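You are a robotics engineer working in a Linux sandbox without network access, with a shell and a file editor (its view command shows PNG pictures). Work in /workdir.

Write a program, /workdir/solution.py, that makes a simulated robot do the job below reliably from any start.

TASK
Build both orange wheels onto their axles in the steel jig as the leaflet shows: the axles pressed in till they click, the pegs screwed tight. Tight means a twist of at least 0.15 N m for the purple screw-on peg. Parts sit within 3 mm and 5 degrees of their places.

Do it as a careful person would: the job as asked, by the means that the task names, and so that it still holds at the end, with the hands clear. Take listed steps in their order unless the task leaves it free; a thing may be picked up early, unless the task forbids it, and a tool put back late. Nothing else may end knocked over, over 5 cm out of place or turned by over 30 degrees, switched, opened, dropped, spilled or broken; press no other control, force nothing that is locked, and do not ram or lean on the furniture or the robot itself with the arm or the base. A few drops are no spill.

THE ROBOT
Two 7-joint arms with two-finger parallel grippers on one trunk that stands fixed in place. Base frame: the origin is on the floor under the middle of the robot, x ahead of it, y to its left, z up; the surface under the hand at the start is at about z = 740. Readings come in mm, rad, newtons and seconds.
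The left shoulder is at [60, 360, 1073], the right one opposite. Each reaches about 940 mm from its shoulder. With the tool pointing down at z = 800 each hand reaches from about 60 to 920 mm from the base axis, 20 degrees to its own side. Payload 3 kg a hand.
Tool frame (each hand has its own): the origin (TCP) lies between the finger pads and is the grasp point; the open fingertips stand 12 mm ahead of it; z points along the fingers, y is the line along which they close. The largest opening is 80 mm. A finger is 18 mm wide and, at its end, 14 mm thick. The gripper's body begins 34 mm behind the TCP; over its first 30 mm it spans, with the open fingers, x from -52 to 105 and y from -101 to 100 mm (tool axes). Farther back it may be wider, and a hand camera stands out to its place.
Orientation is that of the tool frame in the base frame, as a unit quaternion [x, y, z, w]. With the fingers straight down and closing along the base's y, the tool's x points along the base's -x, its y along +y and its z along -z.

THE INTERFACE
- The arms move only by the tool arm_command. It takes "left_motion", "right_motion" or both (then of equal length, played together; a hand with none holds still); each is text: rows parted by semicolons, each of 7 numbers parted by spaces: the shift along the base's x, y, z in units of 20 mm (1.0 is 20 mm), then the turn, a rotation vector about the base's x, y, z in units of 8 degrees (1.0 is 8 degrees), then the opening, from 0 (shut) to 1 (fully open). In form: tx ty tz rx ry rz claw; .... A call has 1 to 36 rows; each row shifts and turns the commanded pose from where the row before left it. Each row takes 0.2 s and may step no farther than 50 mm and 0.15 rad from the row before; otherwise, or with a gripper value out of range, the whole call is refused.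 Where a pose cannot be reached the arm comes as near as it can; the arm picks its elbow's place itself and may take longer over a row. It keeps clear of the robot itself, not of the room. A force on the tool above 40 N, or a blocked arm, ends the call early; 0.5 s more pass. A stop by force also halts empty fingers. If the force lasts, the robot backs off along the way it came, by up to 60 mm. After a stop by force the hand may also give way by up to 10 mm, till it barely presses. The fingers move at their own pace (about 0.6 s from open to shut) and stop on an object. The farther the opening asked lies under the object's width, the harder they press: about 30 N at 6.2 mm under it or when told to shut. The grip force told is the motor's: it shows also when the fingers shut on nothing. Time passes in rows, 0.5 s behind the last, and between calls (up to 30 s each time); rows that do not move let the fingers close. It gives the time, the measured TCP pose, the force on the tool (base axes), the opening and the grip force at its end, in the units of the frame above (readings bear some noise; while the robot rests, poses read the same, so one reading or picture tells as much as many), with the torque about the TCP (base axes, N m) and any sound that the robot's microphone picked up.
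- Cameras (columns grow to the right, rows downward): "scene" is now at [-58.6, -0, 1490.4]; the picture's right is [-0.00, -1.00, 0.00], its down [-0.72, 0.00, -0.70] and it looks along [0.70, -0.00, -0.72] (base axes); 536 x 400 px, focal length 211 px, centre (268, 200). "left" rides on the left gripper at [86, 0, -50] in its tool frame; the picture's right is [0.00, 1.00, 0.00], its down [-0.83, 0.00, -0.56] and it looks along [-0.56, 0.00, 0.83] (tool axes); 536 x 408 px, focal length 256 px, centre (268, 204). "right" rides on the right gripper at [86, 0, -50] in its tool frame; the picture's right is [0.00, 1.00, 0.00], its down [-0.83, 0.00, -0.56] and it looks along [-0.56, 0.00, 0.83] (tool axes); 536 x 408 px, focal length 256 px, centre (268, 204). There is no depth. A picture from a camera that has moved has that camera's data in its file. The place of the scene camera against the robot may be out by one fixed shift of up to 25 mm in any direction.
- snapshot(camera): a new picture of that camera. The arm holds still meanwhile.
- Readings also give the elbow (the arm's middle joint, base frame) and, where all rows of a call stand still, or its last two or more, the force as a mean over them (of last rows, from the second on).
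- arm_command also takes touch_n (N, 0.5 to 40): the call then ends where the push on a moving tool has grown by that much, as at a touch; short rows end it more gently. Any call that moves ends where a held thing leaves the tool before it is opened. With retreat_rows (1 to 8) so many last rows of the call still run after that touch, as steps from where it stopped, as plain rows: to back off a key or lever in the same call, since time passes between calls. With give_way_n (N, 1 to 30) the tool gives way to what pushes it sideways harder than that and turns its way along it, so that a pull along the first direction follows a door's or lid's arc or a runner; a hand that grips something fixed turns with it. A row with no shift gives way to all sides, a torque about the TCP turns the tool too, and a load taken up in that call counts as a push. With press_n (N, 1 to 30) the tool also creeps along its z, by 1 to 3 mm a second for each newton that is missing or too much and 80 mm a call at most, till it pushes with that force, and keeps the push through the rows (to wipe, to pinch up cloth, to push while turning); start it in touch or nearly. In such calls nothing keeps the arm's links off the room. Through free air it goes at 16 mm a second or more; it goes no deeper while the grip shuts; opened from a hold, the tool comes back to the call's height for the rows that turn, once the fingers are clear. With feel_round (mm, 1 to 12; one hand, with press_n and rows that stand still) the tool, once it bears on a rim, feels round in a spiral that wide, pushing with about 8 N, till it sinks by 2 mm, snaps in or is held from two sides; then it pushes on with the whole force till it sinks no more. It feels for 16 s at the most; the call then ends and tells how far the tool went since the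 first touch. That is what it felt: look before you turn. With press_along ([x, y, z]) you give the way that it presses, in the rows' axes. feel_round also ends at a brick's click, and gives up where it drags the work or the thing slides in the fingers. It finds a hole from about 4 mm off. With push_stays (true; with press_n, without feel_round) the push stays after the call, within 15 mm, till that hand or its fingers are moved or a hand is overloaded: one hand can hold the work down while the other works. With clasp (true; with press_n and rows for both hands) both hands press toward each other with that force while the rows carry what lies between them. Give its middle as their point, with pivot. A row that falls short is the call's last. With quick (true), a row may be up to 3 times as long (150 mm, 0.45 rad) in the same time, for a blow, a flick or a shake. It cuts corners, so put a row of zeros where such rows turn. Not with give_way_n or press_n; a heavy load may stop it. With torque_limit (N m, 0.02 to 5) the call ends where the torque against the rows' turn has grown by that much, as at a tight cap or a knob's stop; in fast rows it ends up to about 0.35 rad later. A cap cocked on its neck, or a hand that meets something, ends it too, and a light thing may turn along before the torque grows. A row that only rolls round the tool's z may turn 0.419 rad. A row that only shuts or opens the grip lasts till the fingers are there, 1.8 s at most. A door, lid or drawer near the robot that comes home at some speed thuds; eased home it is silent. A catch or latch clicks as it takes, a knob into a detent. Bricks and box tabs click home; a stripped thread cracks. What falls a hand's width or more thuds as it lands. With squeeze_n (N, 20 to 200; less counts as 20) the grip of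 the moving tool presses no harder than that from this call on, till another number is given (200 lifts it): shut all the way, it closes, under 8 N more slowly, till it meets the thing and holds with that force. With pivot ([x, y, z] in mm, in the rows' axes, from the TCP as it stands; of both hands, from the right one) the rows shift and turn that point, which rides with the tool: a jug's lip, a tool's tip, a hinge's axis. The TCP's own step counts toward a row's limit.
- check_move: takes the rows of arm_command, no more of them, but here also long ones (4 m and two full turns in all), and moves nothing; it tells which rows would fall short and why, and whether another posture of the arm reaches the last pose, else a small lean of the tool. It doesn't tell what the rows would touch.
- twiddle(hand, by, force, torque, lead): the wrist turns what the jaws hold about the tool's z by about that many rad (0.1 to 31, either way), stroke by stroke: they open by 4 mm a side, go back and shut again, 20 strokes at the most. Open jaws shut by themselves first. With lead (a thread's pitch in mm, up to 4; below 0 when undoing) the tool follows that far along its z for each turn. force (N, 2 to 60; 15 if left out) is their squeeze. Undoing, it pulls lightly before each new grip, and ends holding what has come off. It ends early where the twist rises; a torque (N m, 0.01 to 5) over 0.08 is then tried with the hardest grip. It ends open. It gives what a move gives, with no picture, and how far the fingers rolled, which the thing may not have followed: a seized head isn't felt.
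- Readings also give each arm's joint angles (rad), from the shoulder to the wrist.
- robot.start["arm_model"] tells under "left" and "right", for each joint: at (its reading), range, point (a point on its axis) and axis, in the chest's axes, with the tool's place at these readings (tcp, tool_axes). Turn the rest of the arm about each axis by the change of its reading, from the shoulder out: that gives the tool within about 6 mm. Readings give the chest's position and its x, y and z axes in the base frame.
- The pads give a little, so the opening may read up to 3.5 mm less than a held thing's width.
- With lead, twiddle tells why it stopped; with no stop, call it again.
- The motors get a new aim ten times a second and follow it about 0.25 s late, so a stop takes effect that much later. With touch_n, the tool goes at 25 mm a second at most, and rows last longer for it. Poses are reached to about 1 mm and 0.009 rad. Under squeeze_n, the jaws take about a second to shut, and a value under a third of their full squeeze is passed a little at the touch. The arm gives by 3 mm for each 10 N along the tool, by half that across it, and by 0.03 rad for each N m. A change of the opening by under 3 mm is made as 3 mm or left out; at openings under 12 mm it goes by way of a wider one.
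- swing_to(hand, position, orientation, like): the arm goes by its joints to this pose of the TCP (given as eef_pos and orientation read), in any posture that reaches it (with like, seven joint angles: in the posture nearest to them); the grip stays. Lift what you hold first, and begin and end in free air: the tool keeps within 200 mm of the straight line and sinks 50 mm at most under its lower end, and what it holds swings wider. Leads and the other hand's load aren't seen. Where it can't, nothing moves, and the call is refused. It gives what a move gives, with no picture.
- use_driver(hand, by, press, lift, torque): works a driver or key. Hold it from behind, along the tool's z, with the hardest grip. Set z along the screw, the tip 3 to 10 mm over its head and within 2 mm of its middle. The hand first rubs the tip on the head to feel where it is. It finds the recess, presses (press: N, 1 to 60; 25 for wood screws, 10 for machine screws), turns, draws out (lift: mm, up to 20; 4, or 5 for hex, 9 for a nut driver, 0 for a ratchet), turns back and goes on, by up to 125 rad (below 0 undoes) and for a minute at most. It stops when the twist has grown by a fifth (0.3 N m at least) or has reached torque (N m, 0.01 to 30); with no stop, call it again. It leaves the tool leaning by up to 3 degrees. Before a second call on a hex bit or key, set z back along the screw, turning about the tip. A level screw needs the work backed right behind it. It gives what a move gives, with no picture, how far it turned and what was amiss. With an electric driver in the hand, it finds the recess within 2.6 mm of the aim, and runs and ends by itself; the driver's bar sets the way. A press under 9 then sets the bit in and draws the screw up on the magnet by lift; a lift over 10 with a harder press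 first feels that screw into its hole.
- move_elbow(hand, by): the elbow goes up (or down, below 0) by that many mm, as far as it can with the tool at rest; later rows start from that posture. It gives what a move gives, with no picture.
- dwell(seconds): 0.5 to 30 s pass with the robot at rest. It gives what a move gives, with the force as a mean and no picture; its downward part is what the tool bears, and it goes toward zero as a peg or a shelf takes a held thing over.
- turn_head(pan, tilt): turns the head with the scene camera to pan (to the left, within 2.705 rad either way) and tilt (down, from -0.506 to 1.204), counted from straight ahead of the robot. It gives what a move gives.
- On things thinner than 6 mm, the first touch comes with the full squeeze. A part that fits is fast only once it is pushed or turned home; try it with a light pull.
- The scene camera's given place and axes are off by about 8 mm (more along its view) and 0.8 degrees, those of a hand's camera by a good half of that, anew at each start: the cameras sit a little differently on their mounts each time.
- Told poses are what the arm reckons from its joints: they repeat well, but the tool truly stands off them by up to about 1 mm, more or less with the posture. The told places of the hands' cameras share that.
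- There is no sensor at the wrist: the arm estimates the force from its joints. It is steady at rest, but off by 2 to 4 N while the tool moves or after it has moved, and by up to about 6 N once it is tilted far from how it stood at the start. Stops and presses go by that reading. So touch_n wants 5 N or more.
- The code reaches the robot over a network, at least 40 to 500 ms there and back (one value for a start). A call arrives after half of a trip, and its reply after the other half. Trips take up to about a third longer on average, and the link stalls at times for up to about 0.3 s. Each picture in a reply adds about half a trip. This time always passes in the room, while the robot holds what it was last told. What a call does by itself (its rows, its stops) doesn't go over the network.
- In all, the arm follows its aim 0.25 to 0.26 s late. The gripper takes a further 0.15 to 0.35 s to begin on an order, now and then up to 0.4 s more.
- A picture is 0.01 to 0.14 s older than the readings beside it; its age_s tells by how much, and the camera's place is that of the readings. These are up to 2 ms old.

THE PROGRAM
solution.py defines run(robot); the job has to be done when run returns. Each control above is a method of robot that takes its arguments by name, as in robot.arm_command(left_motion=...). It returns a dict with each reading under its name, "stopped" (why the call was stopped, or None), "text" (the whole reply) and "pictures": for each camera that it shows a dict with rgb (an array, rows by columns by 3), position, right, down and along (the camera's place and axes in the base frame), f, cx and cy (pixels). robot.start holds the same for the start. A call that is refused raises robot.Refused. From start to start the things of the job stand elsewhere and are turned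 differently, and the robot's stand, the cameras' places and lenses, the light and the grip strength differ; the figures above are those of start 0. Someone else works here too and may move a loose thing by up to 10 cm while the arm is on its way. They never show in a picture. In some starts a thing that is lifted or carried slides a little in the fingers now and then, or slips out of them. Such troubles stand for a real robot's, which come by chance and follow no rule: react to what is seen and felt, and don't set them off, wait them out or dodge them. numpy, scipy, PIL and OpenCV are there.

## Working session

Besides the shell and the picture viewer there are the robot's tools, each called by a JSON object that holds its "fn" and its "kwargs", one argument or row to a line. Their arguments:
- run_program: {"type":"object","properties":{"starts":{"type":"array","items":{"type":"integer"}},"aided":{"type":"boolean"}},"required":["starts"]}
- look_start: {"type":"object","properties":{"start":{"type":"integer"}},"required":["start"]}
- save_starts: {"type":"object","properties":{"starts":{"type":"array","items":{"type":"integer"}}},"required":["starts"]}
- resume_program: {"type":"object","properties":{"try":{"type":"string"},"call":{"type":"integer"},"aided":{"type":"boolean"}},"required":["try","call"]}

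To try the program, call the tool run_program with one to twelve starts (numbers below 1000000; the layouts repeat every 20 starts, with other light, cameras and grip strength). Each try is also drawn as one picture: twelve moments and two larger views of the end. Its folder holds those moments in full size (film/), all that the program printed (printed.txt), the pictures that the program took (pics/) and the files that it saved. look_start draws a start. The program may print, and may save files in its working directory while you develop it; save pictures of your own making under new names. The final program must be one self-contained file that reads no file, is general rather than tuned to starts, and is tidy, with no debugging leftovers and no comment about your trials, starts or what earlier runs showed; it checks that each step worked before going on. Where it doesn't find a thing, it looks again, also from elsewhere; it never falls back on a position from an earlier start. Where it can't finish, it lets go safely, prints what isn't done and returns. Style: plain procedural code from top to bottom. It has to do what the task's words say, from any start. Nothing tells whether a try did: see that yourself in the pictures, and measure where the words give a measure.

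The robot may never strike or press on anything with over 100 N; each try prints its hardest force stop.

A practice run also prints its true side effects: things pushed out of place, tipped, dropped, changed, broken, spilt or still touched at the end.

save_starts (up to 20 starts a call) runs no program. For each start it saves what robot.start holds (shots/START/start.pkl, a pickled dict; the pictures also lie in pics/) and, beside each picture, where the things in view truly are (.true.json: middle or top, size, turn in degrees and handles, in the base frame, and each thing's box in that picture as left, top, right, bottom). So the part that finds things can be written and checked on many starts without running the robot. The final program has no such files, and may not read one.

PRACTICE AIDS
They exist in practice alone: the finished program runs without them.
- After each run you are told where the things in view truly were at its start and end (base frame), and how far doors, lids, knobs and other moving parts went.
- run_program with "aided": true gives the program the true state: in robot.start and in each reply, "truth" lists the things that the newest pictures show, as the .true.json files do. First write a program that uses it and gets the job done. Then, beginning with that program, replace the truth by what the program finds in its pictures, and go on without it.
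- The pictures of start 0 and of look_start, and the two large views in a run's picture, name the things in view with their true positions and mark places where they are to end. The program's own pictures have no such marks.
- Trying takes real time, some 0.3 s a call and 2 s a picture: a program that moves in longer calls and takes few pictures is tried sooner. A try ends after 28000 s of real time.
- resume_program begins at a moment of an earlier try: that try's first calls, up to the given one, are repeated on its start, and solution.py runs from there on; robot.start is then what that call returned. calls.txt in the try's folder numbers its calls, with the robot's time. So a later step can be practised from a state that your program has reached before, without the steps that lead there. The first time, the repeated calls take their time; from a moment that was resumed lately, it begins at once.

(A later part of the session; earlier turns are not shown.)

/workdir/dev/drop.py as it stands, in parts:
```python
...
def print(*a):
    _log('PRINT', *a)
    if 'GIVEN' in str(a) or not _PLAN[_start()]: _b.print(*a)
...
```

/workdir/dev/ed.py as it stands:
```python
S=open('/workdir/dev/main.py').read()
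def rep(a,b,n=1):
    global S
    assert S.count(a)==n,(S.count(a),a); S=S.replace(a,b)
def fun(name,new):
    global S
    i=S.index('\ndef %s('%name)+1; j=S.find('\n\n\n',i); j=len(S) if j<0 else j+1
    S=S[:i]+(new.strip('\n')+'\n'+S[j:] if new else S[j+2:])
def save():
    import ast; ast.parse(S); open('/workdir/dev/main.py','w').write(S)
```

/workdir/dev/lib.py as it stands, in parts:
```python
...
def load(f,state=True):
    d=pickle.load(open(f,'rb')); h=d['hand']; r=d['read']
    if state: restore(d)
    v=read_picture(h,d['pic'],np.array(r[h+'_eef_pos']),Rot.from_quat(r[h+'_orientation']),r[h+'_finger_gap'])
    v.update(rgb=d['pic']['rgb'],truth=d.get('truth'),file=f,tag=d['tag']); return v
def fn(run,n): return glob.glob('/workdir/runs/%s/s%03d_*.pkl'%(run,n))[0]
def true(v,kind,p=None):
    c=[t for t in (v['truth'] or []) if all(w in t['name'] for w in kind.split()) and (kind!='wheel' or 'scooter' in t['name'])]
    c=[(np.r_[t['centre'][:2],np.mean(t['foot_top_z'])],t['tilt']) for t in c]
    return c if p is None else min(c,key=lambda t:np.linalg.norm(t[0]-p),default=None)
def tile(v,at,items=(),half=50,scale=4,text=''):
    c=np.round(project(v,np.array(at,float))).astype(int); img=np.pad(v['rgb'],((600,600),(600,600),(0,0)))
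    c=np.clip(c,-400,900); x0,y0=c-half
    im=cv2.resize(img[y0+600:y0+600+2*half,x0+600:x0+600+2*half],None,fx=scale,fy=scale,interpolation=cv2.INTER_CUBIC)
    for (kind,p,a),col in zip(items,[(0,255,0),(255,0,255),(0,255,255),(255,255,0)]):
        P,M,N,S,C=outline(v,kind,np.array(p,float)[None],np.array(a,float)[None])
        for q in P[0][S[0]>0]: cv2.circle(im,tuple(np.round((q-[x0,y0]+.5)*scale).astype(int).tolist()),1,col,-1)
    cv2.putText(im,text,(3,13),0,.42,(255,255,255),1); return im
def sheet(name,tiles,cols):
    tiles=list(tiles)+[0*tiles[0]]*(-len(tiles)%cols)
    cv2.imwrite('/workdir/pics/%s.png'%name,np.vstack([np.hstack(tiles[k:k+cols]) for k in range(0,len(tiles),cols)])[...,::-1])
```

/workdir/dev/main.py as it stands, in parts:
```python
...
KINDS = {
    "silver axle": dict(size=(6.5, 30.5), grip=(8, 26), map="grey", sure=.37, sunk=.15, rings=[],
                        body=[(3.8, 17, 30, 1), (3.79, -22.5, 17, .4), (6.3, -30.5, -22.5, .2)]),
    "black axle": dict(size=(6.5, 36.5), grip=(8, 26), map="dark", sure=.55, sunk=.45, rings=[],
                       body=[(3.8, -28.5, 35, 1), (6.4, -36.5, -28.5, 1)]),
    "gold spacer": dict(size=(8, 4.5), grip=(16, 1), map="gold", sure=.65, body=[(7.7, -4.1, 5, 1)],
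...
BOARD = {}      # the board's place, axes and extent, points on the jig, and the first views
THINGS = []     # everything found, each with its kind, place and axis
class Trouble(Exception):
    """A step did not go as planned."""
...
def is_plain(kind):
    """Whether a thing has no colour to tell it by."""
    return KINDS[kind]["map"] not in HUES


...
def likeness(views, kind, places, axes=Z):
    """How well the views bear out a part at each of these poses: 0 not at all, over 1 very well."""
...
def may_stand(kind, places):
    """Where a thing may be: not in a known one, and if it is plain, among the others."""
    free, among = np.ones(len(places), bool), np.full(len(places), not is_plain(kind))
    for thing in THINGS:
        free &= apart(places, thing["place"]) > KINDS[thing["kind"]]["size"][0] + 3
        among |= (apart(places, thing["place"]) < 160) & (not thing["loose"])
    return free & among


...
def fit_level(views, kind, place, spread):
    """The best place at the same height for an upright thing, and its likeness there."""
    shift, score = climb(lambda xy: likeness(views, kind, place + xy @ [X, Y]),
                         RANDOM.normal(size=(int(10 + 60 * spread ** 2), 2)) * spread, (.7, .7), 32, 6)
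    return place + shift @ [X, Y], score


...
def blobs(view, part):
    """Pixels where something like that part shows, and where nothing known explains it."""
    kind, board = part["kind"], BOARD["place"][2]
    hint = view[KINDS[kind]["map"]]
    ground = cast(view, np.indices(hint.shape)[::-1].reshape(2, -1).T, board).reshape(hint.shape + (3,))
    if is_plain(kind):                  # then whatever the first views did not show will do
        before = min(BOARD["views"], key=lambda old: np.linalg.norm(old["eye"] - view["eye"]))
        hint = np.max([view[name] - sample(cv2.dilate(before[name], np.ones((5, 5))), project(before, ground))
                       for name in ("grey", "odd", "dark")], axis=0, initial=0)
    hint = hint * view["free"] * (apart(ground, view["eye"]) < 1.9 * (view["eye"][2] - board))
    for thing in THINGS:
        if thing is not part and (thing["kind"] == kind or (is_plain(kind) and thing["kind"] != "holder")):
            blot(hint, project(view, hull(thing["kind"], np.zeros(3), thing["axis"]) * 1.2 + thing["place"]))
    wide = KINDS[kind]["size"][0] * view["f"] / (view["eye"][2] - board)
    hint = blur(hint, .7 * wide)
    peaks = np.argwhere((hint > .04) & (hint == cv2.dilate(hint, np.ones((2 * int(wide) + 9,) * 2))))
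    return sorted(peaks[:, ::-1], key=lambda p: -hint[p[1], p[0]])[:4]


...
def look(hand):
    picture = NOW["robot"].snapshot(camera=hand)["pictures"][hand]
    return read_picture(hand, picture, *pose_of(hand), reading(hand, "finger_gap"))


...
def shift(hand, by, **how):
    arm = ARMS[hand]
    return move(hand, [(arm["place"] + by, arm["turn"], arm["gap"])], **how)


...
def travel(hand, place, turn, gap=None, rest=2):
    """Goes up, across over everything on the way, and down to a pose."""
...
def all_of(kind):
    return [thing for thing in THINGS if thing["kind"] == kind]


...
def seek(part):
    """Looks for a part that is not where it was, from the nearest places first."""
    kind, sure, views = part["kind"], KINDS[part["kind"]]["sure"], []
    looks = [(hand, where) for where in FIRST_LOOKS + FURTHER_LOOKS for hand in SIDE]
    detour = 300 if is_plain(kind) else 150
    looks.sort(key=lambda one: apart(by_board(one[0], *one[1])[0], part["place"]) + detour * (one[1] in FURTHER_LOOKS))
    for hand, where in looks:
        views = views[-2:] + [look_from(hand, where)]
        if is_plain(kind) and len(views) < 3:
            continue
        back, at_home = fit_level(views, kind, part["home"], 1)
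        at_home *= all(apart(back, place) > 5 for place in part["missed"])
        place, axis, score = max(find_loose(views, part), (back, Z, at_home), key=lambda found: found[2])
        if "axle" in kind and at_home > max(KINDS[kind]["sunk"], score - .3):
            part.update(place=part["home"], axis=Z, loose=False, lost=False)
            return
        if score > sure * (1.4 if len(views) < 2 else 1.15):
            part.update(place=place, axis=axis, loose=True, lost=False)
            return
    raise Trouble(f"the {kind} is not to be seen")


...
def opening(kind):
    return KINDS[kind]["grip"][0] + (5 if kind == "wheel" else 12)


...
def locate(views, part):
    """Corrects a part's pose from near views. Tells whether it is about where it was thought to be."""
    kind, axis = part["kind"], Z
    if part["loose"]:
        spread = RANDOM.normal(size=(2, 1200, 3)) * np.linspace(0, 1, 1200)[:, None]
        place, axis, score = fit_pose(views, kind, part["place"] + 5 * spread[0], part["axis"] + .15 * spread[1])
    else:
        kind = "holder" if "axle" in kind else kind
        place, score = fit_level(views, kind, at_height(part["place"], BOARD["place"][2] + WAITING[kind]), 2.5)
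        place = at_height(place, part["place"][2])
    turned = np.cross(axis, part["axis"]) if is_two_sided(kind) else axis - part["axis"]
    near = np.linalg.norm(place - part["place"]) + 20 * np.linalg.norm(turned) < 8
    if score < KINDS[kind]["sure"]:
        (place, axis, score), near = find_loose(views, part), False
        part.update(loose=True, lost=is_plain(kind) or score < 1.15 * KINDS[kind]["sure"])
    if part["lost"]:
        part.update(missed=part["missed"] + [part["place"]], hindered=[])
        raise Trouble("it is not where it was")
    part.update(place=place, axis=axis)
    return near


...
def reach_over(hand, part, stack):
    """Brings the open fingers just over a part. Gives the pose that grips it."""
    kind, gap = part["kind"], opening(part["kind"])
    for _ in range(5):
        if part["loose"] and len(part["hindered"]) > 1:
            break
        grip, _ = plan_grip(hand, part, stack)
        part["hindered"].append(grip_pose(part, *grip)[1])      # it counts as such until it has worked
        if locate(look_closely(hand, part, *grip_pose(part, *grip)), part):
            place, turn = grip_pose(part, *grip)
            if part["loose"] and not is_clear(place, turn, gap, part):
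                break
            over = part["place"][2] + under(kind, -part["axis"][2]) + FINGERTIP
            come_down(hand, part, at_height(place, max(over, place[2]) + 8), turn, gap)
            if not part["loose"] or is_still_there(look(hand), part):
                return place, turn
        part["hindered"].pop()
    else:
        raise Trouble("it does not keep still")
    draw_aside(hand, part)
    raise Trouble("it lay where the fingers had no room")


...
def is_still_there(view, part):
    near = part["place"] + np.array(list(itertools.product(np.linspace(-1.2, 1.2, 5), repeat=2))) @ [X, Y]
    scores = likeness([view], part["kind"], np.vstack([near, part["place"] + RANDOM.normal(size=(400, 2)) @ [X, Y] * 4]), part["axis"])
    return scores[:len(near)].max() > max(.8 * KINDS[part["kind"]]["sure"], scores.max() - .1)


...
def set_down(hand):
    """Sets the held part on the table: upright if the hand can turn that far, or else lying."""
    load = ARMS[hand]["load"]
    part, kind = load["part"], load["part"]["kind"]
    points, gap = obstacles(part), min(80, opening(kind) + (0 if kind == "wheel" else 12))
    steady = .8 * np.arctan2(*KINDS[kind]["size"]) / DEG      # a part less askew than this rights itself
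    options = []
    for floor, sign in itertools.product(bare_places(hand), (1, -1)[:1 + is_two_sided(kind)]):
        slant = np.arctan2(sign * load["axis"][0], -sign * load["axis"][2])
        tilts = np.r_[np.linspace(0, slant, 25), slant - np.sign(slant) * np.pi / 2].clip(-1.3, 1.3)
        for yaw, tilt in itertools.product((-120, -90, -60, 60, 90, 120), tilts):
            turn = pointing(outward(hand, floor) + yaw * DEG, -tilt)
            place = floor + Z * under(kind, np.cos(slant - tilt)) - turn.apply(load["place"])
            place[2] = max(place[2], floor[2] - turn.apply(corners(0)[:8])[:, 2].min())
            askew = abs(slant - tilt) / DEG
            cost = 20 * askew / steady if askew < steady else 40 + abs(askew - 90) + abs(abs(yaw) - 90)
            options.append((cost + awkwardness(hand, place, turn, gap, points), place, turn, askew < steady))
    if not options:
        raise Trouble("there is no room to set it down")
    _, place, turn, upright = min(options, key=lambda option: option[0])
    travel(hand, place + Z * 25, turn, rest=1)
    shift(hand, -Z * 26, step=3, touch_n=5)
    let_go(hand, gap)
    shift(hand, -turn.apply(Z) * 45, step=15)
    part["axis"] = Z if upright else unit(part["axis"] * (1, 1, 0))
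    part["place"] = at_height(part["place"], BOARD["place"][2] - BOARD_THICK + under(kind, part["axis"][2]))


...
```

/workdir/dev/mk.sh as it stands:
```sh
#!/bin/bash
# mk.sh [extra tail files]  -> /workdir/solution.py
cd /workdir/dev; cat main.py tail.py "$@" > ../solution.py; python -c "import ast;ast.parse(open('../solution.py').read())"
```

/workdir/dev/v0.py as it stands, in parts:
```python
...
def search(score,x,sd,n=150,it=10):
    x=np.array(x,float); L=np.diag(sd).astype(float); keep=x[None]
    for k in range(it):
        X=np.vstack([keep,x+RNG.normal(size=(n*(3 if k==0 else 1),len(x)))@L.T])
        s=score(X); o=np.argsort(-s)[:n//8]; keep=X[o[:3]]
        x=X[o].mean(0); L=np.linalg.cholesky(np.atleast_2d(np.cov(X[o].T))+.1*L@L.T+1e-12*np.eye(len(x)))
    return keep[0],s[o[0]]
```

```bash
cd /workdir/dev; export OMP_NUM_THREADS=1 OPENBLAS_NUM_THREADS=1; cat > t20.py <<'E'
from lib import *
run='015_start68'; K='silver axle'
load(fn(run,14)); BOARD['views']=[load(fn(run,k),False) for k in range(3,13)]
part=all_of(K)[0]
V={k:load(fn(run,k),False) for k in range(14,27)}
T=np.array([797,-66,798.5])
for ks in ((14,15,16),(15,16,17),(18,19),(21,22),(23,24,25),(24,25,26)):
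    vs=[V[k] for k in ks]
    p,s=fit_level(vs,K,part['home']+Z*16,5)
    print(ks,p,'%.2f'%s,[round(likeness([v],K,p)[0],2) for v in vs], fit_level(vs,K,part['home'],1))
sheet('a',[tile(V[k],T,[(K,p,Z)],half=45,scale=4,text=str(k)) for k in (14,15,16,17,18,19)],3)
E
python t20.py
```

```text
(14, 15, 16) [796.1 -65.3 797.8] 0.23 [np.float64(0.31), np.float64(0.17), np.float64(0.0)] (array([800.7, -70.3, 781.8]), np.float64(-0.015341851429370775))
(15, 16, 17) [795.6 -65.7 797.8] 0.18 [np.float64(0.17), np.float64(0.0), np.float64(0.25)] (array([800.6, -70.7, 781.8]), np.float64(-0.04186829498782002))
(18, 19) [796.2 -65.6 797.8] 0.34 [np.float64(0.68), np.float64(0.0)] (array([799.9, -72.3, 781.8]), np.float64(-0.045282463325747264))
(21, 22) [796.1 -65.5 797.8] 0.34 [np.float64(0.66), np.float64(0.02)] (array([802.5, -70.3, 781.8]), np.float64(-0.011454855609527956))
(23, 24, 25) [796.  -65.4 797.8] 0.27 [np.float64(0.32), np.float64(0.22), np.float64(0.0)] (array([801.1, -70.6, 781.8]), np.float64(-0.022432831857514796))
(24, 25, 26) [798.5 -63.  797.8] 0.19 [np.float64(0.22), np.float64(0.0), np.float64(0.2)] (array([797.3, -74.4, 781.8]), np.float64(-0.03827867797657678))
```

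View /workdir/pics/a.png

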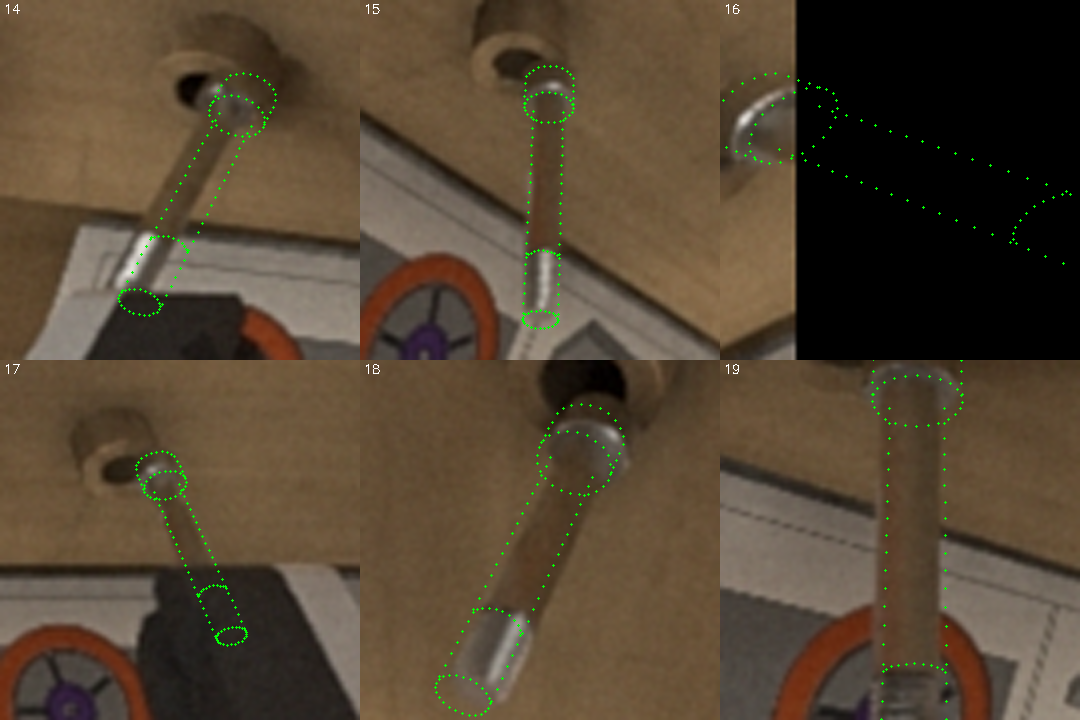

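```bash
cd /workdir/dev; export OMP_NUM_THREADS=1 OPENBLAS_NUM_THREADS=1; cat > t21.py <<'E'
from lib import *
import re
from multiprocessing import Pool
def one(run):
    o=''
    secs=open('/workdir/runs/%s/log.txt'%run).read().split('\n== build_in ')[1:3]
    for K,s in zip(('silver axle','black axle'),secs):
        if '== seek' not in s: continue
        s=s.split('== seek')[1]
        m=re.search(r'find_loose \(\(([v\d ]*)\)',s)
        if not m: continue
        n0=int(m[1].split()[0][1:])
        try: F=[fn(run,n) for n in range(n0,n0+3)]
        except IndexError: continue
        if not all('lookfrom' in f for f in F): continue
        load(F[0]); V=[load(f,False) for f in F]
        part=all_of(K)[0]; t=sum([true(v,K) for v in V],[])
        a=fit_level(V,K,part['home'],1); b=fit_level(V,K,part['home']+Z*16,5)
        o+='%s %s true %s | home %.2f rim %.2f at %s\n'%(run,K,t and (t[0][0]-part['home'],t[0][1]),a[1],b[1],b[0]-part['home'])
    return o
for o in Pool(2).imap(one,[r.split('/')[-1] for r in sorted(glob.glob('/workdir/runs/01[345]_*'))]): print(o,end='')
E
python t21.py
```

```text
014_start62 silver axle true (array([-0.3, -0.1,  0.4]), 0) | home 0.40 rim 0.31 at [-0.1  0.3 16. ]
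014_start63 silver axle true (array([-24.7,  40.8,   0.6]), 0) | home -0.01 rim 0.05 at [-2.3  0.1 16. ]
014_start64 silver axle true (array([-25.3,  81.5, -24.8]), 93) | home -0.04 rim 0.03 at [-1.7 -0.9 16. ]
014_start65 silver axle true (array([-0.1, -0.2,  0.5]), 0) | home 0.40 rim 0.29 at [-1.6  0.2 16. ]
014_start65 black axle true (array([ -36.3, -130.6,  -30.5]), 92) | home -0.00 rim 0.27 at [-6.6 -3.7 16. ]
014_start66 silver axle true (array([-41.5, 131.4, -25.1]), 93) | home -0.02 rim 0.06 at [-6.7  3.2 16. ]
014_start67 silver axle true (array([-108.9,  185.5,   12.8]), 0) | home -0.03 rim 0.10 at [-7.1  3.6 16. ]
014_start68 silver axle true (array([-3.9,  7.1, 16.7]), 0) | home -0.04 rim 0.37 at [-4.5  7.6 16. ]
014_start69 silver axle true (array([-39.2, 109.6, -24.8]), 93) | home -0.04 rim 0.02 at [-7.3  3.9 16. ]
014_start70 silver axle true (array([-117. ,  182.9,  -12.9]), 93) | home -0.03 rim 0.07 at [ 0.4 -0.8 16. ]
014_start70 black axle true (array([  74.7, -207.1,  -42.9]), 92) | home 0.04 rim 0.13 at [-0.9 -0.  16. ]
014_start71 silver axle true (array([ 26.9,   3.4, -16.2]), 111) | home -0.02 rim 0.12 at [-0.3  0.4 16. ]
015_start62 silver axle true (array([  3.8,  38.8, -24.6]), 93) | home -0.08 rim 0.04 at [-0.4  0.1 16. ]
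015_start62 black axle true (array([-74.9, -77.5, -30.6]), 92) | home -0.02 rim 0.11 at [-0.5 -0.4 16. ]
015_start63 silver axle true (array([-28. ,  12.9, -24.4]), 93) | home -0.06 rim 0.05 at [-1.  -0.4 16. ]
015_start63 black axle true (array([ 15.5, -24.1, -30.4]), 92) | home -0.02 rim 0.07 at [-0.8  0.6 16. ]
015_start64 silver axle true (array([-26.4,  83.4, -24.7]), 93) | home -0.05 rim 0.02 at [-1.7 -0.7 16. ]
015_start64 black axle true (array([ 23.8,  24.4, -22.2]), 106) | home -0.01 rim 0.15 at [ 4.   1.7 16. ]
015_start65 silver axle true (array([ -0.4,  47.2, -24.3]), 93) | home -0.08 rim 0.03 at [-2.2 -0.6 16. ]
015_start65 black axle true (array([ -39.5, -137.3,  -30.3]), 92) | home 0.00 rim 0.10 at [-1.1 -0.4 16. ]
015_start66 silver axle true (array([-39.3, 133.5, -24.5]), 93) | home -0.05 rim 0.04 at [-0.1 -0.1 16. ]
015_start66 black axle true (array([-22.9, -85.2, -30.5]), 92) | home -0.03 rim 0.11 at [-0.7 -0.3 16. ]
015_start67 silver axle true (array([ 21.1, -20.2, -15.8]), 111) | home -0.04 rim 0.01 at [ 0.4 -0.9 16. ]
015_start67 black axle true (array([-20. , -36.2,   0.7]), 0) | home -0.01 rim 0.13 at [-0.4 -0.2 16. ]
015_start68 silver axle true (array([-3.7,  7.2, 16.7]), 0) | home -0.02 rim 0.23 at [-4.7  7.9 16. ]
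015_start68 black axle true (array([-3.5, -6.2, 16.7]), 0) | home 0.02 rim 1.01 at [-3.4 -6.3 16. ]
015_start69 silver axle true (array([-36.2, 105.6, -24.8]), 93) | home -0.05 rim 0.02 at [-6.5  3.8 16. ]
015_start71 silver axle true (array([ 25.9,   6.6, -16.6]), 111) | home -0.03 rim 0.12 at [-1.3  0.  16. ]
015_start71 black axle true (array([ 31. , -12.7, -22.6]), 106) | home 0.04 rim 0.24 at [-0.3 -0.  16. ]
```

```bash
cd /workdir/dev; cat > e1.py <<'E'
from ed import *
rep('''(is_plain(kind) and thing["kind"] != "holder")):''','''(is_plain(kind) and thing["kind"] != spared)):''')
rep('''    for thing in THINGS:
        if thing is not part and (thing["kind"] == kind or''','''    spared = "holder" if "axle" in kind else None
    for thing in THINGS:
        if thing is not part and (thing["kind"] == kind or''')
rep('''        back, at_home = fit_level(views, kind, part["home"], 1)
''','''        back, at_home = max((fit_level(views, kind, *rest) for rest in rests), key=lambda found: found[1])
''')
rep('''    for hand, where in looks:
        views = views[-2:]''','''    rests = [(part["home"], 1)]
    if "axle" in kind:                  # it may have landed on the rim of its holder
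        rests.append((part["home"] + Z * 2 * KINDS["holder"]["size"][1], 5))
    for hand, where in looks:
        views = views[-2:]''')
rep('''part.update(place=part["home"], axis=Z, loose=False, lost=False)''','''part.update(place=back, axis=Z, loose=False, lost=False)''')
rep('''    else:
        kind = "holder" if "axle" in kind else kind
''','''    elif part["place"][2] > part["home"][2] + 1:        # an axle on the rim of its holder
        return True
    else:
        kind = "holder" if "axle" in kind else kind
''')
rep('''    kind, gap = part["kind"], opening(part["kind"])
    for _ in range(5):''','''    kind, gap, trusted = part["kind"], opening(part["kind"]), False
    for _ in range(5):''')
rep('''            if not part["loose"] or is_still_there(look(hand), part):
                return place, turn
''','''            if trusted or not part["loose"] or is_still_there(look(hand), part):
                return place, turn
            trusted = True
''')
rep('''    else:
        raise Trouble("it does not keep still")''','''    else:
        part.update(lost=True, missed=part["missed"] + [part["place"]] * is_plain(kind))
        raise Trouble("it does not keep still")''')
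rep('''    shift(hand, -Z * 26, step=3, touch_n=5)
    let_go''','''    shift(hand, -Z * 26, step=3, touch_n=5)
    shift(hand, Z * (0 if upright else 2))
    let_go''')
save()
E
python e1.py; grep -n "passed its limit" ../runs/015_start6[24]/log.txt ../runs/015_start71/log.txt | cut -c1-200; grep -n -B6 "passed its limit" ../runs/015_start64/log.txt | cut -c1-220
```

```text
../runs/015_start62/log.txt:60:52 r  [ 396.  -253.6  752.6] e [ 0.3 -0.1  0.4] F [1.9, 1.8, -0.5] g 31.7  el -294 t 118.5 295 the force on the tool passed its limit at 40 N (the readings
../runs/015_start64/log.txt:62:54 l {'touch_n': 5} [377.3  50.  752.5] e [0.1 0.1 1.6] F [-0.3, -2.5, 0.1] g 6.6 foot [350.6  23.6 746.2] el 264 t 135.4 344 the force on the tool passed its limit at 4
../runs/015_start71/log.txt:141:116 l {'touch_n': 5} [335.6 194.9 756.5] e [0.9 0.8 3.9] F [-2.0, 1.4, 1.6] g 6.7 foot [359.2 238.3 753.1] el 327 t 289.9 592 the force on the tool passed its limit at 
56-  # is_still_there (v19 <silver axle [675.  -90.1 757.7] [93 36  0]>) -> True  0.0s
57-51 l {'touch_n': 6} [681.4 -87.3 764.2] e [-0.7  0.1  0. ] F [0.3, -1.0, 1.3] g 20.1  el 213 t 127.2 318 
58-52 l  [681.5 -87.3 764.2] e [-0.6  0.1  0. ] F [0.1, -1.0, 1.0] g 6.6  el 215 t 128.5 325 
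59-  # pick_up (left <silver axle [675.4 -90.1 757.9] [94 35 -2]> <silver [565.9  56.5]>) -> None [-7.   0.   6.5] 90.0 deg 0.7s
60-== set_down (left)
61-53 l  [376.4  50.2 776.5] e [-0.9  0.3 -0.4] F [1.4, 0.2, 0.2] g 6.6 foot [349.7  23.8 770.1] el 277 t 132.7 339 
62:54 l {'touch_n': 5} [377.3  50.  752.5] e [0.1 0.1 1.6] F [-0.3, -2.5, 0.1] g 6.6 foot [350.6  23.6 746.2] el 264 t 135.4 344 the force on the tool passed its limit at 40 N (the readings
```

```bash
cd /workdir/dev; cat > e2.py <<'E'
from ed import *
rep('''    shift(hand, Z * (0 if upright else 2))
''','')
rep('''place[2] = max(place[2], floor[2] - turn''','''place[2] = max(place[2], floor[2] + 3 - turn''')
rep('''    travel(hand, place + Z * 25, turn, rest=1)
    shift(hand, -Z * 26, step=3, touch_n=5)''','''    travel(hand, place + Z * 25, turn, rest=1)
    shift(hand, -Z * 26, step=2, touch_n=5)''')
save()
E
python e2.py; cp main.py main_016.py; ./mk.sh
```

```text
(no output)
```

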